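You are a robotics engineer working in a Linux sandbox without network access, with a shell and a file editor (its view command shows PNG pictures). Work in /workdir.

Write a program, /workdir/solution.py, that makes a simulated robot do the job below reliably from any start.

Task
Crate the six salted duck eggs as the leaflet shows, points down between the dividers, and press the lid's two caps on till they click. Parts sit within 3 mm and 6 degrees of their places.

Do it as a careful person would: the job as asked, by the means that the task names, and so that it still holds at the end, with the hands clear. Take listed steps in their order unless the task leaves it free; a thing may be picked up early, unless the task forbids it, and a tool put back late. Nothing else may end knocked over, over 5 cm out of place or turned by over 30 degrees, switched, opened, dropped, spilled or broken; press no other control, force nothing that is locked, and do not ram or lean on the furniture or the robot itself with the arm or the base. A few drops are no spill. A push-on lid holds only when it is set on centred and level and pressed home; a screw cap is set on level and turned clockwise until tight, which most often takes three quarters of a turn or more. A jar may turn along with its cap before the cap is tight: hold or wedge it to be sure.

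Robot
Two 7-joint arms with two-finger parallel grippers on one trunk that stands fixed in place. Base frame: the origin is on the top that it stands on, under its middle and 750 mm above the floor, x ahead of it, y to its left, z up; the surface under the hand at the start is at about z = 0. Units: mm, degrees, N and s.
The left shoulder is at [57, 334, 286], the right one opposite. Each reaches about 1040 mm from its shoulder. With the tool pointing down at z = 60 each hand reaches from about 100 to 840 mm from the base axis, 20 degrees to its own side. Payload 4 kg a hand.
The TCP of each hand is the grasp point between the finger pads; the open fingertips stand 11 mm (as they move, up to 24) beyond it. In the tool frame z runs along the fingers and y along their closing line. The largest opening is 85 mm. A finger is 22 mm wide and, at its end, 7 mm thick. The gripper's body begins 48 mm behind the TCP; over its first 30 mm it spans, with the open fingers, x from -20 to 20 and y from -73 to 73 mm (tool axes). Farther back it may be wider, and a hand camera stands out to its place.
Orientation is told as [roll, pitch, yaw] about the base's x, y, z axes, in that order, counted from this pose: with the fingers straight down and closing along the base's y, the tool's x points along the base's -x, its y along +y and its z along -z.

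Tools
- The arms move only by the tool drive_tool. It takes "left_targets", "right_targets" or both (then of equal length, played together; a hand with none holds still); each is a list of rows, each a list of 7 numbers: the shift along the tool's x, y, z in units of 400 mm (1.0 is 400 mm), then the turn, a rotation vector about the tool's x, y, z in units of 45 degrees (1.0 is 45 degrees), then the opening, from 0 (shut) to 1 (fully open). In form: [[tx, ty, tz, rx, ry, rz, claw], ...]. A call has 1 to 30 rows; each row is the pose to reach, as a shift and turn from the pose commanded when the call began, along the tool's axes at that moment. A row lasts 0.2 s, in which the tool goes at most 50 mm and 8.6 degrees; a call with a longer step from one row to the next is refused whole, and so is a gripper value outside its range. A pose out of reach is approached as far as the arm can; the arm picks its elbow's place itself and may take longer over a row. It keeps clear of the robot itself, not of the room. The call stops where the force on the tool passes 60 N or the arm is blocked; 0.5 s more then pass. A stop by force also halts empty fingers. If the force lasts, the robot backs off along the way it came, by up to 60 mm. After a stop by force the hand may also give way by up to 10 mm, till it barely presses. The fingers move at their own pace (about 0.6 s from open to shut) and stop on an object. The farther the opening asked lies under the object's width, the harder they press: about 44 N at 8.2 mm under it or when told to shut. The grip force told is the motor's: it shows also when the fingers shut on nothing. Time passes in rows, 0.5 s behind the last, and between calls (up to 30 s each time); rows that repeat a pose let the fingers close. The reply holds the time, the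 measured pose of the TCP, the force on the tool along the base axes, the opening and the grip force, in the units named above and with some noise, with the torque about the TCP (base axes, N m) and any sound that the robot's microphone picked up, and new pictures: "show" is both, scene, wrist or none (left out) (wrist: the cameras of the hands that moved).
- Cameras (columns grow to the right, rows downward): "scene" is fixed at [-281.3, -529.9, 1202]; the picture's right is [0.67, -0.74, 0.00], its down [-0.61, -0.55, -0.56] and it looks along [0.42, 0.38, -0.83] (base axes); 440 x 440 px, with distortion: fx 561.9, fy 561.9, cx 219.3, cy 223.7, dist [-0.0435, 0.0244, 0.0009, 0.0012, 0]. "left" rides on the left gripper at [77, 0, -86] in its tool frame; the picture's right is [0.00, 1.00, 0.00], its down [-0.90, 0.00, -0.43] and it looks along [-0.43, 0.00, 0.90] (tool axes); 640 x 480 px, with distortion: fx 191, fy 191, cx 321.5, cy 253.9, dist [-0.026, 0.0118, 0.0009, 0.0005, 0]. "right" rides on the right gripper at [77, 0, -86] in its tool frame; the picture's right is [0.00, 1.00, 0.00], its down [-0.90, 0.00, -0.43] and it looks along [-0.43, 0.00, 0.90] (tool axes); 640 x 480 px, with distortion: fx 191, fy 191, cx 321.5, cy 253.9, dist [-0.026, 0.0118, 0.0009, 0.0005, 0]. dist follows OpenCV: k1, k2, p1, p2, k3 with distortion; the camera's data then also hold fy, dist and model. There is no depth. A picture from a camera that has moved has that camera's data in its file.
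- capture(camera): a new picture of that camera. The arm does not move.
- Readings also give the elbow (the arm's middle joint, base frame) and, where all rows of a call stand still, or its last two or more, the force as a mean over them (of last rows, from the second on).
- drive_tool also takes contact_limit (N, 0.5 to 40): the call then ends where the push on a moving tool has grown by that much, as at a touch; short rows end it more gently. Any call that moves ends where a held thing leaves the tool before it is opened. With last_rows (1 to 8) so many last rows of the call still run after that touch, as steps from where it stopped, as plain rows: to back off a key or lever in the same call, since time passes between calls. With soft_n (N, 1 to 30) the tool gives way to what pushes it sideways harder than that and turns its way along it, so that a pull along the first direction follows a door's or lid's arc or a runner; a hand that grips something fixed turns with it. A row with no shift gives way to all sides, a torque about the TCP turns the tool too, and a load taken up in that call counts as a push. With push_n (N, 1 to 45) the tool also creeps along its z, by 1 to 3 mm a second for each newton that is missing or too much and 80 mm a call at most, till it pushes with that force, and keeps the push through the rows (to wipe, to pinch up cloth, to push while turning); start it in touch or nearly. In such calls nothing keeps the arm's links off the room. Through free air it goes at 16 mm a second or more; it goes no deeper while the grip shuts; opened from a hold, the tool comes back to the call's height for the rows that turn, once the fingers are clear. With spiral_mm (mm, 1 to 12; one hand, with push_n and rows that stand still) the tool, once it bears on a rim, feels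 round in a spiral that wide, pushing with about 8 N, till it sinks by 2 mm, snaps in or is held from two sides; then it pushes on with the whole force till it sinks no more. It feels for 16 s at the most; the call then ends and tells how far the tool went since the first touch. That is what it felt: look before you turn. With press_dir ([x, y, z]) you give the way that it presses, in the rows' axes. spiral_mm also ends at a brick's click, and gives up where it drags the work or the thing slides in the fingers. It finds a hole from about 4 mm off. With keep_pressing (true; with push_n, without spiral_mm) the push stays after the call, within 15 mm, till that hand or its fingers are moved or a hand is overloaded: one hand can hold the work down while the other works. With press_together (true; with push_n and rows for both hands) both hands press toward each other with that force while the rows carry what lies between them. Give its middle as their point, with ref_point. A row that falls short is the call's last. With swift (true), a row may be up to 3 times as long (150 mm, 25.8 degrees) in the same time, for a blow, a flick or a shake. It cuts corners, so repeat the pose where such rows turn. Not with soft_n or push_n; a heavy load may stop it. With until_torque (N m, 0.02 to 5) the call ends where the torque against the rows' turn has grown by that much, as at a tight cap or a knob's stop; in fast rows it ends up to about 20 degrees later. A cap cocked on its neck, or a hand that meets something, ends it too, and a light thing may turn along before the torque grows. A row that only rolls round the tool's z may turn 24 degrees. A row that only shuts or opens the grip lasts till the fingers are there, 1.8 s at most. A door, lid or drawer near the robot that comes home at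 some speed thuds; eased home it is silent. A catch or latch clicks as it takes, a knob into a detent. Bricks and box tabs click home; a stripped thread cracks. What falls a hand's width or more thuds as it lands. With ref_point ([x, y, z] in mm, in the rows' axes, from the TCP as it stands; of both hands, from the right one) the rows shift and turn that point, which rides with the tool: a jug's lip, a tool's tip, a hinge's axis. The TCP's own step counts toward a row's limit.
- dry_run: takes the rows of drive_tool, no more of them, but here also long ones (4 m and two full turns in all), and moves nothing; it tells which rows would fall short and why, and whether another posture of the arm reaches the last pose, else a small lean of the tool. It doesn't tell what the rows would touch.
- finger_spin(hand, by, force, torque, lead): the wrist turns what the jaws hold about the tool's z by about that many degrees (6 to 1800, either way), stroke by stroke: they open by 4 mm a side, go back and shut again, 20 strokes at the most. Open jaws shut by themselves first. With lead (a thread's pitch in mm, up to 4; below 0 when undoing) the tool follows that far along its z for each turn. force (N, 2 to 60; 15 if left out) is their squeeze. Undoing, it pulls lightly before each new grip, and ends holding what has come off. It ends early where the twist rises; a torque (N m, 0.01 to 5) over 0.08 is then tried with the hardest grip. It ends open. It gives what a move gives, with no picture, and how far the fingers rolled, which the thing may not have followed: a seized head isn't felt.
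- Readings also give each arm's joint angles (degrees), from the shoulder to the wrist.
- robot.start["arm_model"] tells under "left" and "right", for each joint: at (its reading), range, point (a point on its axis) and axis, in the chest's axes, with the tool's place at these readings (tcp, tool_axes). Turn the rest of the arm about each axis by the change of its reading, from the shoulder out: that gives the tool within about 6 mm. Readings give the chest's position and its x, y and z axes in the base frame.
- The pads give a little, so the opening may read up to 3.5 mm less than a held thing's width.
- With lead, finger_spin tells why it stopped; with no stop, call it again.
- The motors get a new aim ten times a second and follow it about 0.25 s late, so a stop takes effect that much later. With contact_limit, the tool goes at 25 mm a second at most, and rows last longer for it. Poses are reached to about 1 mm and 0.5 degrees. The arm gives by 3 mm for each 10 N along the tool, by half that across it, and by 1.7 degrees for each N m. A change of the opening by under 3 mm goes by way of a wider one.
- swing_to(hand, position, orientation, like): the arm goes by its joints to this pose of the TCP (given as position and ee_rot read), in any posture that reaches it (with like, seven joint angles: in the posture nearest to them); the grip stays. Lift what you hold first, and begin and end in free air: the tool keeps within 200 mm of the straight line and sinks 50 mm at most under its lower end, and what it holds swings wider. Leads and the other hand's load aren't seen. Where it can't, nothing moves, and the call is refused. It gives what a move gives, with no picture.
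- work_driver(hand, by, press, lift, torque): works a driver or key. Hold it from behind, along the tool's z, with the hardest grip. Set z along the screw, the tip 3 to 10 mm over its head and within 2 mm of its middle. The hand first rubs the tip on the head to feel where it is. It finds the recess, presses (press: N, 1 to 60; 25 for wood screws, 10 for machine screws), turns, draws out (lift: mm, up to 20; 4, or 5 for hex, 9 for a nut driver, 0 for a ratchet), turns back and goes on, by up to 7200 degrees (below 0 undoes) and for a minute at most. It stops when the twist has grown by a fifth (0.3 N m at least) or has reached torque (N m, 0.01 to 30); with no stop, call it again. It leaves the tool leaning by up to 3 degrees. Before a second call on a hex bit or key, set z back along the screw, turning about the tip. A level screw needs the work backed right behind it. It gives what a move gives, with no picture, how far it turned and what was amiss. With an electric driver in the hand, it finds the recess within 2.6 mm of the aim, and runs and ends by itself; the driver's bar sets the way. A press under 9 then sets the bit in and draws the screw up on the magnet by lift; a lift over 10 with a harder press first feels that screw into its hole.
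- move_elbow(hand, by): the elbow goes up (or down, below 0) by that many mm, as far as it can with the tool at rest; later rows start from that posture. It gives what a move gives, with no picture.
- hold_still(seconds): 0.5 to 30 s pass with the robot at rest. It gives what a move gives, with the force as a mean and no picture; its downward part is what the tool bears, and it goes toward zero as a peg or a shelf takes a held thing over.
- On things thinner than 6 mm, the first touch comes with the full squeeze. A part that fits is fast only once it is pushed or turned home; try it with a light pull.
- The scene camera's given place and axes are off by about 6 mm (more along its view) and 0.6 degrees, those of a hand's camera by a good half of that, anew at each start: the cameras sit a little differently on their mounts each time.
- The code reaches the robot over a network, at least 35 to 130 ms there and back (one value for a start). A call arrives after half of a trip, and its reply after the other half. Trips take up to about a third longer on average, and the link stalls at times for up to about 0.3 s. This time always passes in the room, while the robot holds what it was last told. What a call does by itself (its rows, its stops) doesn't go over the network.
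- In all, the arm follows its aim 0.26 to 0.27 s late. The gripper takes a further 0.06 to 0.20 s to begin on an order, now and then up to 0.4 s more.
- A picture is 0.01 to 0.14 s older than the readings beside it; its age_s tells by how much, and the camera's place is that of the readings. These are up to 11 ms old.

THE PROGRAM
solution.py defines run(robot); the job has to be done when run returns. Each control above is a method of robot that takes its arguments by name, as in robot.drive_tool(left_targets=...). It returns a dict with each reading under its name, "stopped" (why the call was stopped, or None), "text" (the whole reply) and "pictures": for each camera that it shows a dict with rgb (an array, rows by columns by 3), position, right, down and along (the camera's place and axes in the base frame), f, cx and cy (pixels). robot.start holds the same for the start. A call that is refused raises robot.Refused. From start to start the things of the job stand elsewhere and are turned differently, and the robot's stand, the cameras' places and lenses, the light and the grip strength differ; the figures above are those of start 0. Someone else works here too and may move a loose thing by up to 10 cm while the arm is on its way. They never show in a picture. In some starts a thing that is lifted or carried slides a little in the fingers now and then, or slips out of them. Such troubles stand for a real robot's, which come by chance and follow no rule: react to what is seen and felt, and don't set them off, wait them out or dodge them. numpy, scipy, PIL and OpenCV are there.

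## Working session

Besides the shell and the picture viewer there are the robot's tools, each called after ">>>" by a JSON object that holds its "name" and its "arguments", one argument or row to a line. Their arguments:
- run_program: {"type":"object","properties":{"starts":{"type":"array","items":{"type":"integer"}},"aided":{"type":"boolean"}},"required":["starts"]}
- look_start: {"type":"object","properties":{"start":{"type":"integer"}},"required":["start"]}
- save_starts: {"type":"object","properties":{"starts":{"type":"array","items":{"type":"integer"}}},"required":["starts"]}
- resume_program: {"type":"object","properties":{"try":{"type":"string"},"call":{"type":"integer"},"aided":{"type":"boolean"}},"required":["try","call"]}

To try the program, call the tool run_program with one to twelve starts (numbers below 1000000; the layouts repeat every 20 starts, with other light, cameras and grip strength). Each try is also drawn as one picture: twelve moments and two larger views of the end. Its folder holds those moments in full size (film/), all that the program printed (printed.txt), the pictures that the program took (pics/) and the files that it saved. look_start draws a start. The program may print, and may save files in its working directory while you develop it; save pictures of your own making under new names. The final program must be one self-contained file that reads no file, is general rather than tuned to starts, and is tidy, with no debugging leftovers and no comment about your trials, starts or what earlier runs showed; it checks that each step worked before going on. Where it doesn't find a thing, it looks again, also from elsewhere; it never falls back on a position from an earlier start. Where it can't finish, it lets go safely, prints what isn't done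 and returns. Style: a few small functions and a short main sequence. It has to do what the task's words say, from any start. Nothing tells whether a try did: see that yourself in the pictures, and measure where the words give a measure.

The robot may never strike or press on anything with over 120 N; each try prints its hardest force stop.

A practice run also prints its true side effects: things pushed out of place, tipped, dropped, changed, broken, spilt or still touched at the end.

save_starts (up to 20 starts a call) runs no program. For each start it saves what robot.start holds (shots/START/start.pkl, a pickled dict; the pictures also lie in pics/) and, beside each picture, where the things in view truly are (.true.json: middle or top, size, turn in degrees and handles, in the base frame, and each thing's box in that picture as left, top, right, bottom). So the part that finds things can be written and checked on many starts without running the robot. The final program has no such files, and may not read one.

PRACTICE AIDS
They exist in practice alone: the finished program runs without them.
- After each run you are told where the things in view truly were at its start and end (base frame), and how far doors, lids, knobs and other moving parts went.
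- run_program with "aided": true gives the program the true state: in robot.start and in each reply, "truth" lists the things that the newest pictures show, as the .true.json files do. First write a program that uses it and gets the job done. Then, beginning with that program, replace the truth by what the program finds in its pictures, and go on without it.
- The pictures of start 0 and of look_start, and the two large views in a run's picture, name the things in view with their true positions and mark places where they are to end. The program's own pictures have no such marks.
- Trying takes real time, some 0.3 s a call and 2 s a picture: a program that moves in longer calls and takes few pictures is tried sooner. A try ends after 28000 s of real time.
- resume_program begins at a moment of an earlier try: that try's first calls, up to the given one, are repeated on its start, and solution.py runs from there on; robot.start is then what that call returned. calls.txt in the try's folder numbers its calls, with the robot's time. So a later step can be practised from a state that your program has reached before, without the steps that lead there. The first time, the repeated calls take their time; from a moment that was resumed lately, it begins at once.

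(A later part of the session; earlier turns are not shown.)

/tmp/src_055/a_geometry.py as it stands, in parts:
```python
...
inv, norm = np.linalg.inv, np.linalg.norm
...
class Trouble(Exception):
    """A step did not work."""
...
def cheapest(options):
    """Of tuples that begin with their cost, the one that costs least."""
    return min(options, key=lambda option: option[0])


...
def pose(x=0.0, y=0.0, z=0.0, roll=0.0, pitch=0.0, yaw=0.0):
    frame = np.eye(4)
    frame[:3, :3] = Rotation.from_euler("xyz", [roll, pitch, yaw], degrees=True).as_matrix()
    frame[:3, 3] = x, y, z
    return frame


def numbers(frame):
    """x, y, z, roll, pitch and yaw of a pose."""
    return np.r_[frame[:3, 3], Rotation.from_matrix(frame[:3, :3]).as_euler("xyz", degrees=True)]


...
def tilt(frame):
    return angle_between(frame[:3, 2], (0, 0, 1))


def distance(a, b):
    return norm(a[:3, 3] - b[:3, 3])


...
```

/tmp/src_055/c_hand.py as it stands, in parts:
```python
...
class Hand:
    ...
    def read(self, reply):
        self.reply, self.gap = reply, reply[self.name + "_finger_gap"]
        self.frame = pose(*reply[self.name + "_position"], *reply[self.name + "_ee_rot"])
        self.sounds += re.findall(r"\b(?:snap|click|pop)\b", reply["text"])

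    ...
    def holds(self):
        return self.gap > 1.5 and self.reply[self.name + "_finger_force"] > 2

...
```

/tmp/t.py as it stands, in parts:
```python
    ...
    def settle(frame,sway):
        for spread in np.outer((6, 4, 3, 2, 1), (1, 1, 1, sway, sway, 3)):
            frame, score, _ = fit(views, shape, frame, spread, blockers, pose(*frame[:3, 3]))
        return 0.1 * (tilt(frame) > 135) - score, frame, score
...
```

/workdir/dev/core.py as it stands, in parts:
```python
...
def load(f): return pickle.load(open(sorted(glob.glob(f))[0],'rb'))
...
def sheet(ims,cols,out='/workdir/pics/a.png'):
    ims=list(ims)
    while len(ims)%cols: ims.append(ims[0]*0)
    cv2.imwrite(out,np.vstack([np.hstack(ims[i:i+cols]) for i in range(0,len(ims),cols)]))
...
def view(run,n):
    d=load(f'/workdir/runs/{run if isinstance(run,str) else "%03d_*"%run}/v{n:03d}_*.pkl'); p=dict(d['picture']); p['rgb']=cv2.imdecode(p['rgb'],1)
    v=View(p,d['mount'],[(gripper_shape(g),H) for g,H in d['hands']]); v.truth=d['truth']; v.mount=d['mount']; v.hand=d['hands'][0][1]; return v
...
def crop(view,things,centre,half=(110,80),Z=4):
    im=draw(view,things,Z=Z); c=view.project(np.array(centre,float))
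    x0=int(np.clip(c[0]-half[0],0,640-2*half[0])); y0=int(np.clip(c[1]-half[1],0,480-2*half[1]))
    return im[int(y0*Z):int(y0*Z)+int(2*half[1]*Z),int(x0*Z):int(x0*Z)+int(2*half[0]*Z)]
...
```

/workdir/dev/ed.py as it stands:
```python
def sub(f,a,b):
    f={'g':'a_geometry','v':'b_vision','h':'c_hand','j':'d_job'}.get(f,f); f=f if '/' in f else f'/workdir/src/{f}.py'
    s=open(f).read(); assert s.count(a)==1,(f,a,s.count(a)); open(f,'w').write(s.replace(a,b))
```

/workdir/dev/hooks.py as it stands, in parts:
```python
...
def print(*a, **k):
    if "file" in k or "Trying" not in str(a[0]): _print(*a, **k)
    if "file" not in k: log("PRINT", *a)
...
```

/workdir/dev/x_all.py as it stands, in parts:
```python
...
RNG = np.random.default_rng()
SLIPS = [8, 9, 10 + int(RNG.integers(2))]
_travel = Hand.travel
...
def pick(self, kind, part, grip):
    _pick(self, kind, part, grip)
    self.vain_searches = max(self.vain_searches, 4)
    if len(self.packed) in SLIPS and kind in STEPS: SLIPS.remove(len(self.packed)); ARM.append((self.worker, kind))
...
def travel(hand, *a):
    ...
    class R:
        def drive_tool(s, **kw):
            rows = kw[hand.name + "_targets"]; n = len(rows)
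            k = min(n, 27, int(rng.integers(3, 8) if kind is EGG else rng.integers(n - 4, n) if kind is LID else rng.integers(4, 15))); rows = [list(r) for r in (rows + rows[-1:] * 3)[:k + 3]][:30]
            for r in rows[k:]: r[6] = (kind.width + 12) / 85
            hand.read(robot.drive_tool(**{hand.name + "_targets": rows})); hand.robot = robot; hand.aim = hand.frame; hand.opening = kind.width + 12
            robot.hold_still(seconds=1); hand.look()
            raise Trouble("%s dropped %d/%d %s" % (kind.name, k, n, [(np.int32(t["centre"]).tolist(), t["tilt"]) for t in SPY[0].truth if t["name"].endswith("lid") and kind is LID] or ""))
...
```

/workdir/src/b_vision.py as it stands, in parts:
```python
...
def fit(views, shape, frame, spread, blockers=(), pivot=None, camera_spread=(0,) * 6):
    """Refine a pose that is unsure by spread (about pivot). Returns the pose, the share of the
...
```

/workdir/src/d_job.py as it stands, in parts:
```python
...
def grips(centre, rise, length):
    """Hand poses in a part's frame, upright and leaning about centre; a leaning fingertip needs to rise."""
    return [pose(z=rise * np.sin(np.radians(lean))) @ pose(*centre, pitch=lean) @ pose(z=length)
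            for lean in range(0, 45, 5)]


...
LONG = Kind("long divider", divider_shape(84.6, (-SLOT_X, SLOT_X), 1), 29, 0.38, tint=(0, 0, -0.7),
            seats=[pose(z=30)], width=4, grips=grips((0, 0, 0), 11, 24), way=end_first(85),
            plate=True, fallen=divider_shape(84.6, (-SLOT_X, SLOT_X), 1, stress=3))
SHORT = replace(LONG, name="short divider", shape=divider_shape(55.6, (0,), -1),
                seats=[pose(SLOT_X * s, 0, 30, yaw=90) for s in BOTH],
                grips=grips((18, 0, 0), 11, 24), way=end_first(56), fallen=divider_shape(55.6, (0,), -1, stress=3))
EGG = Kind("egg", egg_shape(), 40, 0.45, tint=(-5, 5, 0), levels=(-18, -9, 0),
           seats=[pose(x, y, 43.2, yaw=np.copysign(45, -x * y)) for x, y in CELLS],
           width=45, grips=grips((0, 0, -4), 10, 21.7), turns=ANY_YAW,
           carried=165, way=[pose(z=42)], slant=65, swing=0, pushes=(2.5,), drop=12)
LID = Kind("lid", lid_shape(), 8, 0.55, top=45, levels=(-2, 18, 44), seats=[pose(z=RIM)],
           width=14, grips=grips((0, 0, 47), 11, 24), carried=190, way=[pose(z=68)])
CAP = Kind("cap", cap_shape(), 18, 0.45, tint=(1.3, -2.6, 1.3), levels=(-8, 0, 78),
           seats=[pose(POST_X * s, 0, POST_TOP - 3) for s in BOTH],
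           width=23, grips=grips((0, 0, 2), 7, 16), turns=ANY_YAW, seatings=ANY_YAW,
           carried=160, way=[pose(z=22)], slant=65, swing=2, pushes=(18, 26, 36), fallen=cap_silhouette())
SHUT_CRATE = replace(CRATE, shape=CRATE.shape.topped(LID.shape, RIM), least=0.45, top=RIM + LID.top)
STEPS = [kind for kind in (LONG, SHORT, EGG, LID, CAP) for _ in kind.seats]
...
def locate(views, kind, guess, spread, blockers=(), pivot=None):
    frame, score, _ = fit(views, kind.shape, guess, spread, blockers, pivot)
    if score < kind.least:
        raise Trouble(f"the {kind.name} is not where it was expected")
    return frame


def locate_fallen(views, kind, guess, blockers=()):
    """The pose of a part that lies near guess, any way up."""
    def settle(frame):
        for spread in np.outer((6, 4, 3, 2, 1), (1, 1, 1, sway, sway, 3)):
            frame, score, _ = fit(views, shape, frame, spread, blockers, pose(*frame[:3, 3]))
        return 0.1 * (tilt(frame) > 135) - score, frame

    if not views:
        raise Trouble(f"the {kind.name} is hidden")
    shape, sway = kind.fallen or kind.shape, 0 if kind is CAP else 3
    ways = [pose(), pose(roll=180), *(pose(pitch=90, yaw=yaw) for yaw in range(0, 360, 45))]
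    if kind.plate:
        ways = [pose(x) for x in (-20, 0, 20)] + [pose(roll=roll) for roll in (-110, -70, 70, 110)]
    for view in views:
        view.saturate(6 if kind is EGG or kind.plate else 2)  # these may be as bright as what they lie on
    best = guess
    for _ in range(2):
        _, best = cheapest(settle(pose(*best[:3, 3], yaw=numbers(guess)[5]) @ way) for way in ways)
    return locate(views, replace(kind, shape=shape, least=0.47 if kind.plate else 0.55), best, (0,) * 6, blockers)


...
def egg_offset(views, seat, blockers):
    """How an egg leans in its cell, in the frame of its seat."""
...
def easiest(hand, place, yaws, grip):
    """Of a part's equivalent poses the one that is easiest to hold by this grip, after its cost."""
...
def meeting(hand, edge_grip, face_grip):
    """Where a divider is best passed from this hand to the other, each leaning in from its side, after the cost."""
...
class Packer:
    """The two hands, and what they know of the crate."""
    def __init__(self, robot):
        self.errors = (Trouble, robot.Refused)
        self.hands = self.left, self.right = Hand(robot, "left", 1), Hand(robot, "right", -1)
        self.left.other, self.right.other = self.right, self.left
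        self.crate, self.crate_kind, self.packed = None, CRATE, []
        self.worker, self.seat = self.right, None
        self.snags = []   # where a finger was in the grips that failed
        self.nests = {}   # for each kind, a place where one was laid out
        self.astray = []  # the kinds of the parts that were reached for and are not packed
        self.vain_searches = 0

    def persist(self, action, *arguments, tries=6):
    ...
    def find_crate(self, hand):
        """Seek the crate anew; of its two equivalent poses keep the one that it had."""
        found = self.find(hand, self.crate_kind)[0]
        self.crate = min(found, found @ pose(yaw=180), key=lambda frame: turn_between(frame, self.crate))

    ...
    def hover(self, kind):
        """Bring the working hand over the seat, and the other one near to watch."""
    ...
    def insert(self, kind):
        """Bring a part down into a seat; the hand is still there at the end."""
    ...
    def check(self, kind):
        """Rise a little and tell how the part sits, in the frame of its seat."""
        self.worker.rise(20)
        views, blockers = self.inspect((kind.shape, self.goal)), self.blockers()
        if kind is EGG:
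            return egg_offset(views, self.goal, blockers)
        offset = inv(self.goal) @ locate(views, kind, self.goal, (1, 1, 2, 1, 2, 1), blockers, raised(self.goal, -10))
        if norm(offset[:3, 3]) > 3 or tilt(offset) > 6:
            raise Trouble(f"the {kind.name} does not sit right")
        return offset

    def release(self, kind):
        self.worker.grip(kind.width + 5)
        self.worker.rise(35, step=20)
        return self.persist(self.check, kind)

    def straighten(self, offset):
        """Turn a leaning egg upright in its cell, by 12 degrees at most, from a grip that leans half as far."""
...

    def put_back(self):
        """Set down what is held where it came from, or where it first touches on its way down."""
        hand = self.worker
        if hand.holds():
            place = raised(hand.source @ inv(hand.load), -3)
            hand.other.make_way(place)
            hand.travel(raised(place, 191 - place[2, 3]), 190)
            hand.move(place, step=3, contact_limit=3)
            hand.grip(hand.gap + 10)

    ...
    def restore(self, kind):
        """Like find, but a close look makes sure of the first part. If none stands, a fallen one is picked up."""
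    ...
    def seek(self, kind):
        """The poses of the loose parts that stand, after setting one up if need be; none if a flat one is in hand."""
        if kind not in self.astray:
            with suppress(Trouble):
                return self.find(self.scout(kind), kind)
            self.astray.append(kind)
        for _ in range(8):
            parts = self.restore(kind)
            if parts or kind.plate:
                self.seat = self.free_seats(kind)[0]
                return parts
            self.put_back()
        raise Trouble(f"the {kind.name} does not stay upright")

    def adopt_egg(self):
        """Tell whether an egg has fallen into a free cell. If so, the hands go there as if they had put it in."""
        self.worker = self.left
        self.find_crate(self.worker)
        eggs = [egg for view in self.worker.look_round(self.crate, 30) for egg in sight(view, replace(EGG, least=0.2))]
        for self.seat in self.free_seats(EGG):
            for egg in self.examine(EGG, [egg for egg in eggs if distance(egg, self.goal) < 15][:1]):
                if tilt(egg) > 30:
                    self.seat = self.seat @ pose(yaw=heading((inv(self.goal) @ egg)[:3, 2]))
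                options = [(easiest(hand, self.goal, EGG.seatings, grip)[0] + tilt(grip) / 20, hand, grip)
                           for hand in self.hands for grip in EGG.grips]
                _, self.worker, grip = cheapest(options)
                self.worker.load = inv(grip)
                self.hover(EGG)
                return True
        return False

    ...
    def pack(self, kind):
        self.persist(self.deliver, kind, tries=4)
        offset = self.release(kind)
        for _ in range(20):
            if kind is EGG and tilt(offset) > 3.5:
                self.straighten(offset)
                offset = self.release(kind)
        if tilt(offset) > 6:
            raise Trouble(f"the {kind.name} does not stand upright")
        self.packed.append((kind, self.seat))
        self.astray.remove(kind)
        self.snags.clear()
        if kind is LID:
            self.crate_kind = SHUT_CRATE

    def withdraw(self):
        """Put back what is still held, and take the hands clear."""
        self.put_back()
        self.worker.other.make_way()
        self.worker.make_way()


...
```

```bash
cd /workdir && python3 - <<'E'
import sys; sys.path.insert(0,'dev')
from ed import sub
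sub('j','''    def settle(frame):
        for spread in np.outer((6, 4, 3, 2, 1), (1, 1, 1, sway, sway, 3)):
            frame, score, _ = fit(views, shape, frame, spread, blockers, pose(*frame[:3, 3]))
''','''    def settle(way, sway):
        frame = pose(*best[:3, 3], yaw=numbers(guess)[5]) @ way
        for spread in np.outer((6, 4, 3, 2, 1), (1, 1, 1, sway, sway, 3)):
            frame, score, _ = fit(views, sought.shape, frame, spread, blockers, pose(*frame[:3, 3]))
''')
sub('j','''    shape, sway = kind.fallen or kind.shape, 0 if kind is CAP else 3
''','''    sought = replace(kind, shape=kind.fallen or kind.shape, least=0.47 if kind.plate else 0.55)
''')
sub('j','''        _, best = cheapest(settle(pose(*best[:3, 3], yaw=numbers(guess)[5]) @ way) for way in ways)
    return locate(views, replace(kind, shape=shape, least=0.47 if kind.plate else 0.55), best, (0,) * 6, blockers)
''','''        cost, best = cheapest(settle(way, 0 if kind is CAP else 3) for way in ways)
    if kind is CAP and -cost < sought.least:  # then it may lean on something
        _, best = cheapest(settle(way, 3) for way in ways)
    return locate(views, sought, best, (0,) * 6, blockers)
''')
E
cat > dev/mkres.py <<'E'
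# mkres RUN CALL NPACKED KIND : state for a resume after a drop
import sys,glob,pickle,re
run,call,npk=sys.argv[1],int(sys.argv[2]),int(sys.argv[3])
M={h:pickle.load(open(sorted(glob.glob(f'/workdir/runs/{run}/v*_{h}.pkl'))[-1],'rb'))['mount'].tolist() for h in('left','right')}
for l in open(f'/workdir/runs/{run}/log.txt'):
    if l.startswith(f'{call} '): break
    if m:=re.match(r'\s+fit [23] \[220 130.*?\] \[(.*?)\] d',l): C=list(map(float,m.group(1).split()))
open('/workdir/dev/x_gen.py','w').write(f'''

def run(robot):
    p = Packer(robot); p.crate = pose(*{C}); M = {M}; p.vain_searches = 5
    for hand in p.hands: hand.mount = np.array(M[hand.name]); hand.opening = hand.gap
    p.packed = [(k, s) for k in (LONG, SHORT, EGG, LID) for s in k.seats][:{npk}]
    if {npk} > 9: p.crate_kind = SHUT_CRATE
    if {npk} > 10: p.packed.append((CAP, min(CAP.seats, key=lambda s: min(norm((p.crate @ s)[:3, 3] - t["centre"]) for t in SPY[0].truth))))
    p.astray.append(STEPS[{npk}]); p.nests[STEPS[{npk}]] = pose({sys.argv[4]})
    try:
        p.pack(STEPS[{npk}]); p.withdraw(); print("done")
    except (Trouble, Lost) as t: print(t)
''')
E
python3 dev/mkres.py 057_start100 578 11 "295,-355,18" && dev/B dev/x_gen.py
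```

```text
(no output)
```

>>> {"name": "resume_program", "arguments": {
  "try": "057_start100",
  "call": 578,
  "aided": true
}}

```text
start 100: the program ran to its end; ended at 1493 s after 53 calls; force stops 0; side effects: none; picture: runs/058_start100/film.png
truly, at the start (base frame, mm): egg crate middle [282.0, 41.0, 51.0], turned -95.0 degrees; salted duck egg middle [225.0, 384.0, 40.0], turned -94.0 degrees; salted duck egg middle [219.0, 284.0, 40.0], turned -94.0 degrees; salted duck egg middle [310.0, 378.0, 40.0], turned -94.0 degrees; salted duck egg middle [304.0, 279.0, 40.0], turned -94.0 degrees; salted duck egg middle [395.0, 373.0, 40.0], turned -94.0 degrees; salted duck egg middle [388.0, 273.0, 40.0], turned -94.0 degrees; long divider middle [255.0, -205.0, 29.0], turned -90.0 degrees; short divider middle [200.0, -179.0, 29.0], turned 0.0 degrees; short divider middle [200.0, -311.0, 29.0], turned 0.0 degrees; slatted lid middle [400.0, -245.0, 43.0], turned -90.0 degrees; post cap middle [250.0, -330.0, 18.0], turned -90.0 degrees; post cap middle [295.0, -355.0, 18.0], turned -90.0 degrees; egg crate leaflet middle [596.0, 59.0, 133.0], turned -90.0 degrees; crate parts board middle [330.0, -245.0, 15.0], turned -90.0 degrees; egg board middle [322.0, 327.0, 15.0], turned -94.0 degrees
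truly, at the end (base frame, mm): egg crate middle [280.0, 42.0, 51.0], turned -94.0 degrees; salted duck egg middle [246.0, -14.0, 44.0], turned 65.0 degrees; salted duck egg middle [305.0, -18.0, 43.0], turned -36.0 degrees; salted duck egg middle [314.0, 97.0, 43.0], turned 85.0 degrees; salted duck egg middle [310.0, 43.0, 44.0], turned -3.0 degrees; salted duck egg middle [255.0, 102.0, 44.0], turned 120.0 degrees; salted duck egg middle [250.0, 44.0, 43.0], turned 145.0 degrees; long divider middle [280.0, 42.0, 30.0], turned -94.0 degrees; short divider middle [279.0, 12.0, 30.0], turned 86.0 degrees; short divider middle [283.0, 71.0, 30.0], turned 86.0 degrees; slatted lid middle [280.0, 42.0, 76.0], turned 86.0 degrees; post cap middle [287.0, 139.0, 98.0], turned -51.0 degrees; post cap middle [273.0, -56.0, 98.0], turned 174.0 degrees; egg board middle [322.0, 326.0, 15.0], turned -93.0 degrees; crate parts board middle [331.0, -245.0, 15.0], turned -90.0 degrees; egg crate leaflet middle [596.0, 59.0, 133.0], turned -90.0 degrees
done
```

```bash
cd /workdir && cat /tmp/src_055/*.py > solution.py; dev/P 58
```

```text
100: @53 done; @53 FINAL 0/0 1/2 1/0 1/1 1/0 1/1 3/18 1/1 0/1 0/0 1/0 0/0
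```

```bash
cd /workdir && python3 - <<'E'
import sys; sys.path.insert(0,'dev')
from ed import sub
sub('j','''        self.vain_searches = 0
''','''        self.doubts = []  # the seats of the eggs that a falling lid may have knocked askew
        self.vain_searches = 0
''')
sub('j','''            return egg_offset(views, self.goal, blockers)
''','''            return egg_offset(views, self.goal, [other for other in blockers if distance(other[1], self.goal) > 1])
''')
sub('j','''    def put_back(self):
''','''    def finish(self, kind):
        """Let go of a part, and see to it that it stands upright."""
        offset = self.release(kind)
        for _ in range(20):
            if kind is EGG and tilt(offset) > 3.5:
                self.straighten(offset)
                offset = self.release(kind)
        if tilt(offset) > 6:
            raise Trouble(f"the {kind.name} does not stand upright")

    def put_back(self):
''')
sub('j','''        offset = self.release(kind)
        for _ in range(20):
            if kind is EGG and tilt(offset) > 3.5:
                self.straighten(offset)
                offset = self.release(kind)
        if tilt(offset) > 6:
            raise Trouble(f"the {kind.name} does not stand upright")
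        self.packed.append''','''        self.finish(kind)
        self.packed.append''')
sub('j','''        for _ in range(8):
            parts = self.restore(kind)
''','''        for _ in range(8):
            self.recheck_eggs()
            parts = self.restore(kind)
''')
sub('j','''            self.put_back()
        raise Trouble(f"the {kind.name} does not stay upright")
''','''            self.put_back()
            self.doubts = list(EGG.seats) if kind is LID else []
        raise Trouble(f"the {kind.name} does not stay upright")

    def visit_egg(self):
        """Bring the hands to the seat as if they had put its egg in."""
        _, self.worker, grip = cheapest((easiest(hand, self.goal, EGG.seatings, grip)[0] + tilt(grip) / 20, hand, grip)
                                        for hand in self.hands for grip in EGG.grips)
        self.worker.load = inv(grip)
        self.hover(EGG)

    def recheck_eggs(self):
        while self.doubts:
            self.find_crate(self.left)
            self.seat = self.doubts[-1]
            self.visit_egg()
            self.finish(EGG)
            self.doubts.pop()
''')
sub('j','''        """Tell whether an egg has fallen into a free cell. If so, the hands go there as if they had put it in."""
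''','''        """Tell whether an egg has fallen into a free cell, and if so, visit it."""
''')
sub('j','''                options = [(easiest(hand, self.goal, EGG.seatings, grip)[0] + tilt(grip) / 20, hand, grip)
                           for hand in self.hands for grip in EGG.grips]
                _, self.worker, grip = cheapest(options)
                self.worker.load = inv(grip)
                self.hover(EGG)
                return True
''','''                self.visit_egg()
                return True
''')
s=open('dev/x_all.py').read()
s=s.replace("SLIPS = [8, 9, 10 + int(RNG.integers(2))]","SLIPS = [9]").replace("rng.integers(n - 4, n)","rng.integers(n - 4, n - 2)")
open('dev/x_lid2.py','w').write(s)
E
awk 'length>120' src/*.py | wc -l; dev/B dev/x_lid2.py
```

```text
0
```

>>> {"name": "run_program", "arguments": {
  "starts": [100,109,111,116,117],
  "aided": true
}}

```text
start 100: the program ran to its end; ended at 1726 s after 801 calls; force stops 0; side effects: none; picture: runs/059_start100/film.png
truly, at the start (base frame, mm): egg crate middle [282.0, 41.0, 51.0], turned -95.0 degrees; salted duck egg middle [225.0, 384.0, 40.0], turned -94.0 degrees; salted duck egg middle [219.0, 284.0, 40.0], turned -94.0 degrees; salted duck egg middle [310.0, 378.0, 40.0], turned -94.0 degrees; salted duck egg middle [304.0, 279.0, 40.0], turned -94.0 degrees; salted duck egg middle [395.0, 373.0, 40.0], turned -94.0 degrees; salted duck egg middle [388.0, 273.0, 40.0], turned -94.0 degrees; long divider middle [255.0, -205.0, 29.0], turned -90.0 degrees; short divider middle [200.0, -179.0, 29.0], turned 0.0 degrees; short divider middle [200.0, -311.0, 29.0], turned 0.0 degrees; slatted lid middle [400.0, -245.0, 43.0], turned -90.0 degrees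; post cap middle [250.0, -330.0, 18.0], turned -90.0 degrees; post cap middle [295.0, -355.0, 18.0], turned -90.0 degrees; egg crate leaflet middle [596.0, 59.0, 133.0], turned -90.0 degrees; crate parts board middle [330.0, -245.0, 15.0], turned -90.0 degrees; egg board middle [322.0, 327.0, 15.0], turned -94.0 degrees
truly, at the end (base frame, mm): egg crate middle [377.0, 54.0, 51.0], turned -73.0 degrees; salted duck egg middle [422.0, 7.0, 44.0], turned -93.0 degrees; salted duck egg middle [405.0, 63.0, 43.0], turned 48.0 degrees; salted duck egg middle [349.0, 45.0, 43.0], turned 17.0 degrees; salted duck egg middle [366.0, -10.0, 43.0], turned -132.0 degrees; salted duck egg middle [331.0, 100.0, 44.0], turned 145.0 degrees; salted duck egg middle [388.0, 117.0, 43.0], turned -100.0 degrees; long divider middle [377.0, 54.0, 30.0], turned -73.0 degrees; short divider middle [386.0, 26.0, 30.0], turned 107.0 degrees; short divider middle [369.0, 82.0, 30.0], turned 107.0 degrees; slatted lid middle [377.0, 54.0, 76.0], turned 107.0 degrees; post cap middle [348.0, 147.0, 98.0], turned -42.0 degrees; post cap middle [406.0, -40.0, 98.0], turned -163.0 degrees; egg board middle [322.0, 328.0, 15.0], turned -94.0 degrees; crate parts board middle [330.0, -245.0, 15.0], turned -90.0 degrees; egg crate leaflet middle [596.0, 59.0, 133.0], turned -90.0 degrees
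The crate is packed and both caps have clicked.

start 109: the program ran to its end; ended at 2219 s after 930 calls; force stops 0; side effects: none; picture: runs/059_start109/film.png
truly, at the start (base frame, mm): egg crate middle [281.0, -11.0, 51.0], turned -67.0 degrees; salted duck egg middle [267.0, 359.0, 40.0], turned -90.0 degrees; salted duck egg middle [266.0, 259.0, 40.0], turned -90.0 degrees; salted duck egg middle [352.0, 359.0, 40.0], turned -90.0 degrees; salted duck egg middle [351.0, 259.0, 40.0], turned -90.0 degrees; salted duck egg middle [437.0, 358.0, 40.0], turned -90.0 degrees; salted duck egg middle [436.0, 258.0, 40.0], turned -90.0 degrees; long divider middle [277.0, -262.0, 29.0], turned -91.0 degrees; short divider middle [223.0, -235.0, 29.0], turned -1.0 degrees; short divider middle [220.0, -367.0, 29.0], turned -1.0 degrees; slatted lid middle [421.0, -305.0, 43.0], turned -91.0 degrees; post cap middle [269.0, -387.0, 18.0], turned -91.0 degrees; post cap middle [308.0, -427.0, 18.0], turned -88.0 degrees; crate parts board middle [351.0, -304.0, 15.0], turned -91.0 degrees; egg board middle [367.0, 309.0, 15.0], turned -90.0 degrees; egg crate leaflet middle [633.0, 31.0, 133.0], turned -89.0 degrees
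truly, at the end (base frame, mm): egg crate middle [280.0, -12.0, 51.0], turned -66.0 degrees; salted duck egg middle [331.0, -53.0, 44.0], turned -90.0 degrees; salted duck egg middle [276.0, -77.0, 43.0], turned 173.0 degrees; salted duck egg middle [307.0, 0.0, 44.0], turned -115.0 degrees; salted duck egg middle [253.0, -24.0, 43.0], turned 172.0 degrees; salted duck egg middle [283.0, 53.0, 44.0], turned -109.0 degrees; salted duck egg middle [230.0, 29.0, 43.0], turned 173.0 degrees; long divider middle [280.0, -12.0, 30.0], turned -66.0 degrees; short divider middle [292.0, -38.0, 30.0], turned 114.0 degrees; short divider middle [269.0, 14.0, 30.0], turned -66.0 degrees; slatted lid middle [280.0, -12.0, 76.0], turned 114.0 degrees; post cap middle [240.0, 78.0, 98.0], turned -128.0 degrees; post cap middle [320.0, -102.0, 98.0], turned 102.0 degrees; crate parts board middle [351.0, -304.0, 15.0], turned -91.0 degrees; egg board middle [366.0, 308.0, 15.0], turned -90.0 degrees
The crate is packed and both caps have clicked.

start 111: the program ran to its end; ended at 1385 s after 688 calls; force stops 0; side effects: none; picture: runs/059_start111/film.png
truly, at the start (base frame, mm): egg crate middle [236.0, 51.0, 51.0], turned -90.0 degrees; salted duck egg middle [219.0, 378.0, 40.0], turned -88.0 degrees; salted duck egg middle [223.0, 278.0, 40.0], turned -88.0 degrees; salted duck egg middle [304.0, 381.0, 40.0], turned -88.0 degrees; salted duck egg middle [308.0, 281.0, 40.0], turned -88.0 degrees; salted duck egg middle [389.0, 384.0, 40.0], turned -88.0 degrees; salted duck egg middle [393.0, 284.0, 40.0], turned -88.0 degrees; long divider middle [239.0, -196.0, 29.0], turned -88.0 degrees; short divider middle [183.0, -172.0, 29.0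], turned 2.0 degrees; short divider middle [188.0, -304.0, 29.0], turned 2.0 degrees; slatted lid middle [386.0, -230.0, 43.0], turned -88.0 degrees; post cap middle [239.0, -321.0, 18.0], turned -88.0 degrees; post cap middle [293.0, -315.0, 18.0], turned 129.0 degrees; egg crate leaflet middle [598.0, 72.0, 133.0], turned -90.0 degrees; egg board middle [321.0, 332.0, 15.0], turned -88.0 degrees; crate parts board middle [316.0, -233.0, 15.0], turned -88.0 degrees
truly, at the end (base frame, mm): egg crate middle [161.0, 45.0, 51.0], turned -83.0 degrees; salted duck egg middle [198.0, -9.0, 44.0], turned -11.0 degrees; salted duck egg middle [140.0, -17.0, 43.0], turned -22.0 degrees; salted duck egg middle [191.0, 48.0, 44.0], turned -6.0 degrees; salted duck egg middle [132.0, 42.0, 44.0], turned 29.0 degrees; salted duck egg middle [183.0, 106.0, 44.0], turned -138.0 degrees; salted duck egg middle [125.0, 99.0, 43.0], turned -53.0 degrees; long divider middle [161.0, 45.0, 30.0], turned -83.0 degrees; short divider middle [158.0, 73.0, 30.0], turned -83.0 degrees; short divider middle [165.0, 15.0, 30.0], turned -83.0 degrees; slatted lid middle [162.0, 45.0, 76.0], turned 97.0 degrees; post cap middle [149.0, 142.0, 98.0], turned -140.0 degrees; post cap middle [174.0, -52.0, 98.0], turned 102.0 degrees; egg board middle [322.0, 331.0, 15.0], turned -88.0 degrees; crate parts board middle [316.0, -233.0, 15.0], turned -88.0 degrees; egg crate leaflet middle [598.0, 72.0, 133.0], turned -90.0 degrees
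The crate is packed and both caps have clicked.

start 116: the program ran to its end; ended at 1039 s after 584 calls; force stops 0; side effects: none; picture: runs/059_start116/film.png
truly, at the start (base frame, mm): egg crate middle [348.0, 11.0, 51.0], turned -79.0 degrees; salted duck egg middle [265.0, 324.0, 40.0], turned -86.0 degrees; salted duck egg middle [271.0, 225.0, 40.0], turned -86.0 degrees; salted duck egg middle [350.0, 330.0, 40.0], turned -86.0 degrees; salted duck egg middle [356.0, 230.0, 40.0], turned -86.0 degrees; salted duck egg middle [435.0, 335.0, 40.0], turned -86.0 degrees; salted duck egg middle [441.0, 235.0, 40.0], turned -86.0 degrees; long divider middle [287.0, -254.0, 29.0], turned -96.0 degrees; short divider middle [236.0, -222.0, 29.0], turned -6.0 degrees; short divider middle [221.0, -353.0, 29.0], turned -6.0 degrees; slatted lid middle [427.0, -311.0, 43.0], turned -96.0 degrees; post cap middle [268.0, -378.0, 18.0], turned -96.0 degrees; post cap middle [309.0, -416.0, 18.0], turned -29.0 degrees; egg crate leaflet middle [646.0, 9.0, 133.0], turned -90.0 degrees; egg board middle [368.0, 281.0, 15.0], turned -86.0 degrees; crate parts board middle [357.0, -303.0, 15.0], turned -96.0 degrees
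truly, at the end (base frame, mm): egg crate middle [344.0, 13.0, 51.0], turned -80.0 degrees; salted duck egg middle [384.0, -39.0, 43.0], turned -110.0 degrees; salted duck egg middle [326.0, -49.0, 44.0], turned 32.0 degrees; salted duck egg middle [373.0, 19.0, 43.0], turned -107.0 degrees; salted duck egg middle [315.0, 8.0, 43.0], turned 159.0 degrees; salted duck egg middle [363.0, 75.0, 43.0], turned -110.0 degrees; salted duck egg middle [305.0, 65.0, 43.0], turned 160.0 degrees; long divider middle [345.0, 13.0, 30.0], turned -80.0 degrees; short divider middle [350.0, -15.0, 30.0], turned 100.0 degrees; short divider middle [340.0, 42.0, 30.0], turned -80.0 degrees; slatted lid middle [344.0, 13.0, 76.0], turned 100.0 degrees; post cap middle [327.0, 110.0, 98.0], turned -160.0 degrees; post cap middle [362.0, -83.0, 98.0], turned -93.0 degrees; crate parts board middle [357.0, -303.0, 15.0], turned -97.0 degrees; egg board middle [368.0, 281.0, 15.0], turned -86.0 degrees; egg crate leaflet middle [646.0, 9.0, 133.0], turned -90.0 degrees
The crate is packed and both caps have clicked.

start 117: the program ran to its end; ended at 1371 s after 515 calls; force stops 0; side effects: none; picture: runs/059_start117/film.png
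truly, at the start (base frame, mm): egg crate middle [265.0, 133.0, 51.0], turned -113.0 degrees; salted duck egg middle [213.0, 459.0, 40.0], turned -82.0 degrees; salted duck egg middle [227.0, 360.0, 40.0], turned -82.0 degrees; salted duck egg middle [297.0, 471.0, 40.0], turned -82.0 degrees; salted duck egg middle [311.0, 372.0, 40.0], turned -82.0 degrees; salted duck egg middle [381.0, 482.0, 40.0], turned -82.0 degrees; salted duck egg middle [395.0, 383.0, 40.0], turned -82.0 degrees; long divider middle [245.0, -117.0, 29.0], turned -88.0 degrees; short divider middle [189.0, -93.0, 29.0], turned 2.0 degrees; short divider middle [193.0, -225.0, 29.0], turned 2.0 degrees; slatted lid middle [391.0, -153.0, 43.0], turned -88.0 degrees; post cap middle [243.0, -242.0, 18.0], turned -88.0 degrees; post cap middle [289.0, -266.0, 18.0], turned -88.0 degrees; egg board middle [319.0, 423.0, 15.0], turned -82.0 degrees; egg crate leaflet middle [595.0, 159.0, 133.0], turned -90.0 degrees; crate parts board middle [321.0, -155.0, 15.0], turned -88.0 degrees
truly, at the end (base frame, mm): egg crate middle [264.0, 133.0, 51.0], turned -113.0 degrees; salted duck egg middle [213.0, 459.0, 40.0], turned -82.0 degrees; salted duck egg middle [227.0, 360.0, 40.0], turned -82.0 degrees; salted duck egg middle [297.0, 471.0, 40.0], turned -82.0 degrees; salted duck egg middle [311.0, 372.0, 40.0], turned -82.0 degrees; salted duck egg middle [381.0, 482.0, 40.0], turned -82.0 degrees; salted duck egg middle [395.0, 383.0, 40.0], turned -82.0 degrees; long divider middle [265.0, 133.0, 30.0], turned -113.0 degrees; short divider middle [277.0, 159.0, 30.0], turned 67.0 degrees; short divider middle [221.0, -218.0, 16.0], turned -1.0 degrees; slatted lid middle [390.0,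 -153.0, 43.0], turned -88.0 degrees; post cap middle [253.0, -241.0, 18.0], turned -89.0 degrees; post cap middle [289.0, -266.0, 18.0], turned -88.0 degrees; folded yellow t-shirt middle [192.0, -580.0, 31.0], turned -89.0 degrees; folded yellow t-shirt middle [195.0, -576.0, 10.0], turned -91.0 degrees; egg board middle [319.0, 423.0, 15.0], turned -82.0 degrees
Stopped: the fingers met something by the short divider. Not done: short divider, egg, egg, egg, egg, egg, egg, lid, cap, cap
```

```bash
cd /workdir && cat /tmp/src_055/*.py > solution.py; dev/P 59; for d in runs/059_*; do echo $d; sed -n '/===== lid/,$p' $d/log.txt | grep "RESULT egg" | sed 's/.*tilt //; s/true.*\]/\//' | tr '\n' ';'; echo; done
```

```text
100: @15 three views of crate do not agree; @201 egg not in fingers; @366 pf egg [301 278  40] t21/17 e1 ok>0; @368 <joint 4 at its end>; @368 right hand stopped; @403 lid dropped 7/10 [([391, -33, 92], 26)]; @578 no lid seen; @621 pf lid [397 -22  59] t22/22 e1 ok>0; @801 FINAL 0/0 1/0 1/0 1/1 1/2 0/0 0/2 0/1 1/2 0/0 1/0 0/0
109: @297 lid dropped 10/14 [([336, -107, 85], 23)]; @570 no lid seen; @737 pf lid [ 323 -101   52] t23/23 e1 ok>0; @930 FINAL 0/0 1/0 1/0 1/1 1/1 0/3 1/2 1/1 1/1 0/0 0/0 0/0
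111: @124 egg not in fingers; @189 SLIP; @190 egg not in fingers; @448 lid dropped 10/14 [([227, -22, 68], 14)]; @483 pf lid [226 -13  33] t14/14 e0 ok>0; @688 FINAL 0/0 1/0 1/0 0/1 1/1 1/4 1/6 1/0 1/1 1/0 0/0 1/0
116: @329 lid dropped 8/12 [([374, -115, 74], 17)]; @363 pf lid [ 373 -104   40] t17/17 e1 ok>0; @497 fingers met something by lid; @584 FINAL 1/0 1/0 1/0 0/1 0/0 0/1 1/3 1/2 1/0 0/0 0/0 1/0
117: @64 SLIP; @64 left hand stopped; @101 short divider not in fingers; @170 fingers met something by short divider x11; @513 Stopped: fingers met something by short divider.; @515 FINAL 1/0 2/0 58/0 165/0 197/0 216/0 247/0 269/0 295/0 314/0 474/0 296/0
runs/059_start100
1.8 / 2;1.4 / 1;2.8 / 3;4.9 / 5;1.2 / 1;2.1 / 2;0.7 / 1;
runs/059_start109
3.7 / 3;0.3 / 1;1.9 / 2;4.7 / 5;1.7 / 2;2.9 / 4;0.6 / 1;2.5 / 2;
runs/059_start111
2.3 / 1;1.3 / 1;2.9 / 5;3.1 / 3;12.9 / 12;3.5 / 4;0.8 / 1;1.4 / 1;
runs/059_start116
2.0 / 1;3.0 / 2;2.9 / 3;7.5 / 8;3.5 / 3;0.3 / 1;0.7 / 1;3.5 / 3;1.7 / 1;
runs/059_start117
```

```bash
cd /workdir && awk '$1==164,$1==171' runs/059_start117/log.txt | grep -v "fit 3" | cut -c1-210; grep -B3 "fingers met" runs/059_start117/log.txt | grep -E "^[0-9]+ drive" | cut -c1-125; cat > /tmp/t.py <<'E'
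exec(open('/workdir/dev/core.py').read())
ns=[int(f.split('/')[-1][1:4]) for f in sorted(glob.glob('/workdir/runs/059_start117/v*.pkl'))]
ns=[n for n in ns if n<171][-4:]
V=[view('059_start117',n) for n in ns]
sheet([crop(v,[],(221,-218,16),half=(120,90),Z=2) for v in V],2,'/tmp/m.png')
print([(t['name'],t['centre'],t['tilt'],t['yaw']) for t in V[-1].truth if 'short' in t['name'] or 'cap' in t['name']])
E
python3 /tmp/t.py
```

```text
164 drive r 397.7  [275.9, -225.9, 150.3] [-0.1, -0.1, -71.3] F [0.0, 0.2, 0.1] g 85.1 0.0 j [0, 7, -27, 134, 5, 39, 76]
165 capture right
166 drive r 407.5  [257.6, -518.7, 199.3] [-0.2, -0.1, -180.0] F [0.1, -0.2, -0.5] g 85.1 0.1 j [-36, 3, 8, 125, 0, 51, 45]
167 drive l 411.5  [218.7, -178.2, 160.1] [-11.0, 0.2, 88.0] F [-0.3, -0.3, 0.5] g 57.2 0.1 j [66, 37, -21, 84, 27, 60, -5]
168 drive l 415.2 {'contact_limit': 6} [219.6, -175.7, 80.9] [-11.0, 0.4, 88.1] F [0.1, 0.1, -0.5] g 57.2 0.2 j [67, 43, -18, 90, 31, 49, -9]
169 capture left
    fit 1 [111   4  35] [ 221.4 -219.2   16.5  -70.7   -0.4  -92.2] d [ 0.6  0.3  0.9 -0.   0.3 -0.1] score 0.40
170 drive l 418.1 {'contact_limit': 4} [219.7, -176.5, 45.7] [-10.8, 0.4, 88.0] F [-1.0, -0.2, 0.6] g 50.4 0.9 j [68, 47, -16, 91, 32, 44, -11] stopped in row 11 (left hand): TOUCH
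      TRUE short divider (222.0, -218.0, 17.0) 70 -2.0 
    PRINT Trying again: the fingers met something by the short divider
171 drive r 419.3  [285.3, -475.5, 200.0] [0.0, -0.1, -179.8] F [0.1, 0.6, -0.6] g 85.1 0.0 j [-29, 3, 3, 125, 0, 51, 33]
170 drive l 418.1 {'contact_limit': 4} [219.7, -176.5, 45.7] [-10.8, 0.4, 88.0] F [-1.0, -0.2, 0.6] g 50.4 0.9 j [68, 47, -16
208 drive l 514.9 {'contact_limit': 4} [217.6, -254.2, 44.7] [11.9, -20.0, -95.5] F [-0.1, 0.7, 0.7] g 50.4 0.0 j [85, 45, 12
238 drive l 594.4 {'contact_limit': 4} [220.5, -176.4, 46.3] [-11.0, 0.3, 88.4] F [-0.5, 0.4, 0.9] g 50.3 0.3 j [74, 45, -6, 
268 drive l 675.0 {'contact_limit': 4} [217.7, -254.7, 44.7] [11.8, -19.9, -95.3] F [-0.7, -0.6, 0.3] g 50.4 0.1 j [85, 45, 1
298 drive l 760.4 {'contact_limit': 4} [219.1, -177.1, 45.7] [-10.7, 0.0, 88.4] F [0.3, 0.3, 1.0] g 50.5 0.3 j [73, 46, -9, 9
333 drive l 857.3 {'contact_limit': 4} [218.0, -254.0, 44.6] [11.5, -19.8, -95.6] F [0.0, 0.5, 1.3] g 50.2 0.5 j [88, 46, 17,
364 drive l 940.9 {'contact_limit': 4} [219.2, -176.9, 45.6] [-10.9, -0.1, 88.4] F [0.1, -0.2, 1.3] g 50.4 0.1 j [70, 46, -13
393 drive l 1020.6 {'contact_limit': 4} [217.9, -253.4, 44.7] [11.8, -19.7, -95.3] F [-0.2, 0.2, 0.3] g 50.8 0.3 j [87, 45, 1
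424 drive l 1108.3 {'contact_limit': 4} [219.3, -177.3, 45.9] [-10.9, -0.2, 88.5] F [-0.2, 0.3, 1.1] g 50.5 0.3 j [66, 48, -2
453 drive l 1194.9 {'contact_limit': 4} [217.7, -253.7, 44.4] [12.0, -19.9, -95.4] F [0.4, 1.5, 0.7] g 50.0 0.0 j [86, 45, 14
483 drive l 1281.0 {'contact_limit': 4} [218.6, -176.4, 45.5] [-11.0, 0.2, 88.7] F [0.1, -0.3, 1.2] g 50.2 0.1 j [74, 45, -6,
513 drive l 1365.2 {'contact_limit': 4} [217.6, -253.5, 44.2] [11.7, -19.9, -94.9] F [0.9, -0.1, 0.7] g 50.6 0.0 j [85, 45, 1
[('short divider', [277.0, 159.0, 30.0], 0, 67.0), ('short divider', [222.0, -218.0, 17.0], 69, -2.0), ('post cap', [252.0, -243.0, 18.0], 0, -89.0), ('post cap', [288.0, -266.0, 18.0], 0, -88.0)]
```

View /tmp/m.png

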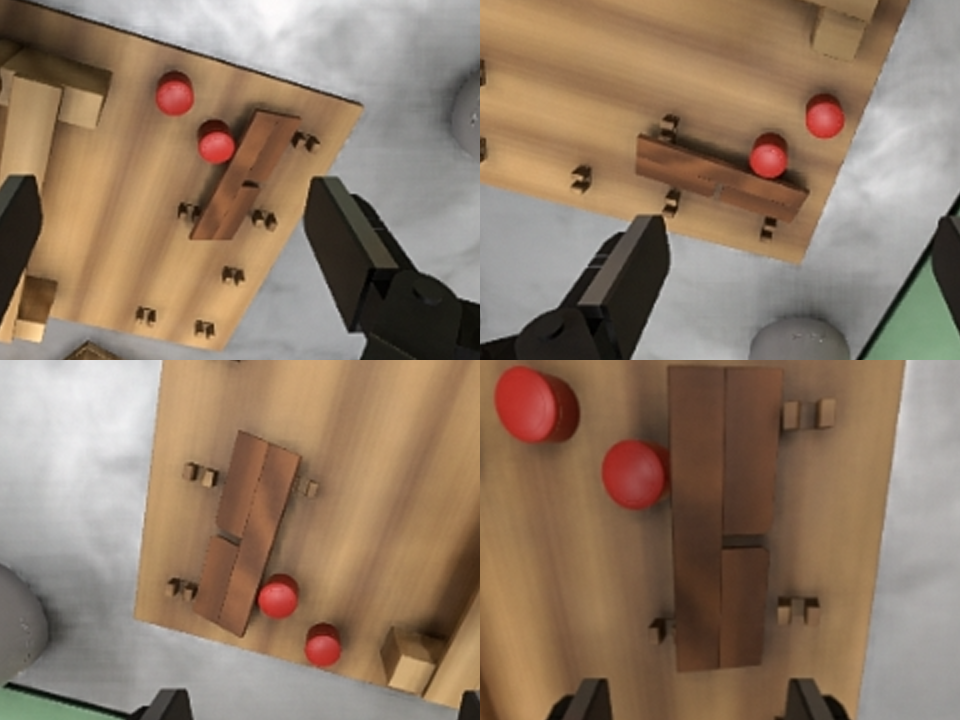

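```bash
cd /workdir && python3 - <<'E'
import sys; sys.path.insert(0,'dev')
from ed import sub
sub('j','''        """Take a divider that lies flat by its edges, 60 mm from where the other hand is to take it."""
        def option(hand, face, turn, slant):
''','''        """Take a divider that lies flat by its edges, 60 mm from where the other hand is to take it.
        A shifted grip is for one that lies among obstacles, and only serves to move it along."""
        def option(hand, face, turn, slant, shift):
''')
sub('j','''pose(kind.grips[0][0, 3] - 60, roll=-roll)''','''pose(kind.grips[0][0, 3] - 60 + shift, roll=-roll)''')
sub('j','''            return cost + meeting(hand, grip, kind.grips[0])[0] + abs(slant) / 15, hand, turned, grip
''','''            cost += meeting(hand, pose(-shift) @ grip, kind.grips[0])[0] + abs(slant) / 15 + shift / 8
            return cost, hand, turned, grip, shift
''')
sub('j','''        ways = itertools.product(self.hands, kind.turns, kind.turns, range(-30, 40, 10))
        cost, self.worker, part, grip = cheapest(itertools.starmap(option, ways))
''','''        ways = itertools.product(self.hands, kind.turns, kind.turns, range(-30, 40, 10), (0, 28, 42))
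        cost, self.worker, part, grip, shift = cheapest(itertools.starmap(option, ways))
''')
sub('j','''        self.pick(replace(kind, width=37, least=0), part, grip)
''','''        self.pick(replace(kind, width=37, least=0), part, grip)
        if shift:
            self.worker.source = part @ pose(shift)
            self.put_back()
''')
sub('j','''            if parts or kind.plate:
''','''            if parts or (kind.plate and self.worker.holds()):
''')
E
awk 'length>120' src/*.py | wc -l
python3 dev/mkres.py 059_start117 101 2 "193,-225,29,yaw=-88" && python3 - <<'E'
s=open('/workdir/dev/x_gen.py').read()
s=s.replace("    p.astray","    p.packed[1] = (SHORT, min(SHORT.seats, key=lambda s: norm((p.crate @ s)[:3, 3] - (277, 159, 30))))\n    p.astray")
open('/workdir/dev/x_gen.py','w').write(s)
E
dev/B dev/x_gen.py; sed -n '/===== lid/,$p' runs/059_start111/log.txt | grep -E "RESULT|=====|TRUE salted duck egg \(1[78].\.0, 10" | cut -c1-140 | tail -28
```

```text
0
    ===== lid
    RESULT egg [ 0.3 -0.3 -0.   1.5  1.7  0. ] tilt 2.3 true [ 0.3 -0.3  0.8] 1
    RESULT egg [-0.1 -0.2 -0.   1.2 -0.5 -0. ] tilt 1.3 true [ 0.3  0.  -0.2] 1
    RESULT egg [-0.5  0.2 -0.  -1.1 -2.7  0. ] tilt 2.9 true [0.6 0.7 0.8] 5
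    RESULT egg [-0.4 -0.4 -0.   2.4 -2.1 -0. ] tilt 3.1 true [-1.1 -0.6  0.8] 3
    RESULT egg [ -0.8   2.1  -0.3 -12.1  -4.5   0.5] tilt 12.9 true [-0.6  3.   0.8] 12
      TRUE salted duck egg (182.0, 109.0, 44.0) 9 0 
      TRUE salted duck egg (182.0, 109.0, 49.0) 9 0 
      TRUE salted duck egg (181.0, 107.0, 51.0) 4 0 
      TRUE salted duck egg (182.0, 107.0, 49.0) 4 0 
      TRUE salted duck egg (182.0, 106.0, 49.0) 4 0 
      TRUE salted duck egg (182.0, 107.0, 44.0) 3 0 
      TRUE salted duck egg (182.0, 107.0, 44.0) 4 0 
    RESULT egg [-0.3 -0.6 -0.   3.2 -1.4 -0. ] tilt 3.5 true [0.3 0.3 0.8] 4
      TRUE salted duck egg (182.0, 108.0, 50.0) 1 0 
      TRUE salted duck egg (183.0, 108.0, 47.0) 1 0 
      TRUE salted duck egg (182.0, 108.0, 44.0) 1 0 
    RESULT egg [-0.  -0.1 -0.   0.7 -0.1 -0. ] tilt 0.8 true [-0.4  0.7  0.8] 1
    RESULT egg [-0.2 -0.2 -0.   1.  -1.  -0. ] tilt 1.4 true [-0.8 -0.1 -0.2] 1
      TRUE salted duck egg (183.0, 107.0, 44.0) 1 0 
    RESULT lid [-1.5 -0.2 -0.1 -0.2  0.3 -0. ] tilt 0.3 true [-1.8 -0.1 35. ] 0
    ===== cap
      TRUE salted duck egg (183.0, 106.0, 44.0) 1 0 
    RESULT cap [ 0.   0.2  0.2  0.3  0.2 -0. ] tilt 0.4 true [-0.9  0.4 -0. ] 0
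    ===== cap
    RESULT cap [-0.2 -0.2 -0.2  0.2 -0.6  0. ] tilt 0.6 true [-0.7  0.7  0. ] 0
```

>>> {"name": "resume_program", "arguments": {
  "try": "059_start117",
  "call": 101,
  "aided": true
}}

```text
start 117: the program ran to its end; ended at 672 s after 151 calls; force stops 0; side effects: none; picture: runs/060_start117/film.png
truly, at the start (base frame, mm): egg crate middle [265.0, 133.0, 51.0], turned -113.0 degrees; salted duck egg middle [213.0, 459.0, 40.0], turned -82.0 degrees; salted duck egg middle [227.0, 360.0, 40.0], turned -82.0 degrees; salted duck egg middle [297.0, 471.0, 40.0], turned -82.0 degrees; salted duck egg middle [311.0, 372.0, 40.0], turned -82.0 degrees; salted duck egg middle [381.0, 482.0, 40.0], turned -82.0 degrees; salted duck egg middle [395.0, 383.0, 40.0], turned -82.0 degrees; long divider middle [245.0, -117.0, 29.0], turned -88.0 degrees; short divider middle [189.0, -93.0, 29.0], turned 2.0 degrees; short divider middle [193.0, -225.0, 29.0], turned 2.0 degrees; slatted lid middle [391.0, -153.0, 43.0], turned -88.0 degrees; post cap middle [243.0, -242.0, 18.0], turned -88.0 degrees; post cap middle [289.0, -266.0, 18.0], turned -88.0 degrees; egg board middle [319.0, 423.0, 15.0], turned -82.0 degrees; egg crate leaflet middle [595.0, 159.0, 133.0], turned -90.0 degrees; crate parts board middle [321.0, -155.0, 15.0], turned -88.0 degrees
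truly, at the end (base frame, mm): egg crate middle [264.0, 132.0, 51.0], turned -113.0 degrees; salted duck egg middle [213.0, 459.0, 40.0], turned -82.0 degrees; salted duck egg middle [227.0, 360.0, 40.0], turned -82.0 degrees; salted duck egg middle [297.0, 471.0, 40.0], turned -82.0 degrees; salted duck egg middle [311.0, 372.0, 40.0], turned -82.0 degrees; salted duck egg middle [381.0, 482.0, 40.0], turned -82.0 degrees; salted duck egg middle [395.0, 383.0, 40.0], turned -82.0 degrees; long divider middle [264.0, 132.0, 30.0], turned -113.0 degrees; short divider middle [253.0, 105.0, 30.0], turned 67.0 degrees; short divider middle [221.0, -244.0, 10.0], turned 174.0 degrees; slatted lid middle [390.0, -152.0, 43.0], turned -89.0 degrees; post cap middle [252.0, -241.0, 18.0], turned -89.0 degrees; post cap middle [288.0, -265.0, 18.0], turned -89.0 degrees; egg board middle [319.0, 423.0, 15.0], turned -82.0 degrees; crate parts board middle [320.0, -154.0, 15.0], turned -89.0 degrees; folded yellow t-shirt middle [192.0, -580.0, 31.0], turned -89.0 degrees
done
```

```bash
cd /workdir && cat /tmp/src_055/*.py > solution.py; dev/P 60
```

```text
117: @33 fingers met something by short divider x2; @151 done; @151 FINAL 0/0 58/0 0/0 166/0 198/0 217/0 248/0 270/0 296/0 312/0 473/0 295/0
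```

```bash
cd /workdir && python3 - <<'E'
import glob,re,collections,numpy as np
P=[];F=collections.Counter()
for f in sorted(glob.glob('runs/0[345]*/log.txt')):
    if int(f[5:8])<37: continue
    s=open(f).read()
    P+=[(float(a),int(b)) for a,b in re.findall(r'RESULT egg .* tilt ([\d.]+) true .*\] (\d+)',s)]
    if 'lid dropped' not in s and (m:=re.search(r'FINAL (.*)',s)):
        for e in m.group(1).split()[3:9]:
            d,t=map(int,e.split('/'))
            if d<10: F[t]+=1
P=np.array(P); print(len(P), sorted(F.items()))
for lo,hi in ((0,1.5),(1.5,2),(2,2.5),(2.5,3),(3,3.5),(3.5,4.5),(4.5,200)):
    q=P[(P[:,0]>=lo)&(P[:,0]<hi)]; print(lo,hi,len(q),np.bincount(q[:,1].astype(int))[:9])
E
sed -i 's/(277, 159, 30)/(253, 105, 30)/' dev/x_gen.py; dev/B dev/x_gen.py; tail -1 runs/060_start117/calls.txt
```

```text
397 [(0, 43), (1, 68), (2, 39), (3, 16), (4, 6), (9, 1), (18, 1)]
0 1.5 127 [26 83 16  1  0  0  0  0  0]
1.5 2 42 [ 0 20 22]
2 2.5 27 [ 0  6 19  2]
2.5 3 27 [ 0  2  6 15  3  1]
3 3.5 14 [0 0 2 9 2 1]
3.5 4.5 16 [0 0 0 5 7 4]
4.5 200 144 [ 0  0  0  0  1 14  8  9 16]
252 671.8 s drive_tool
```

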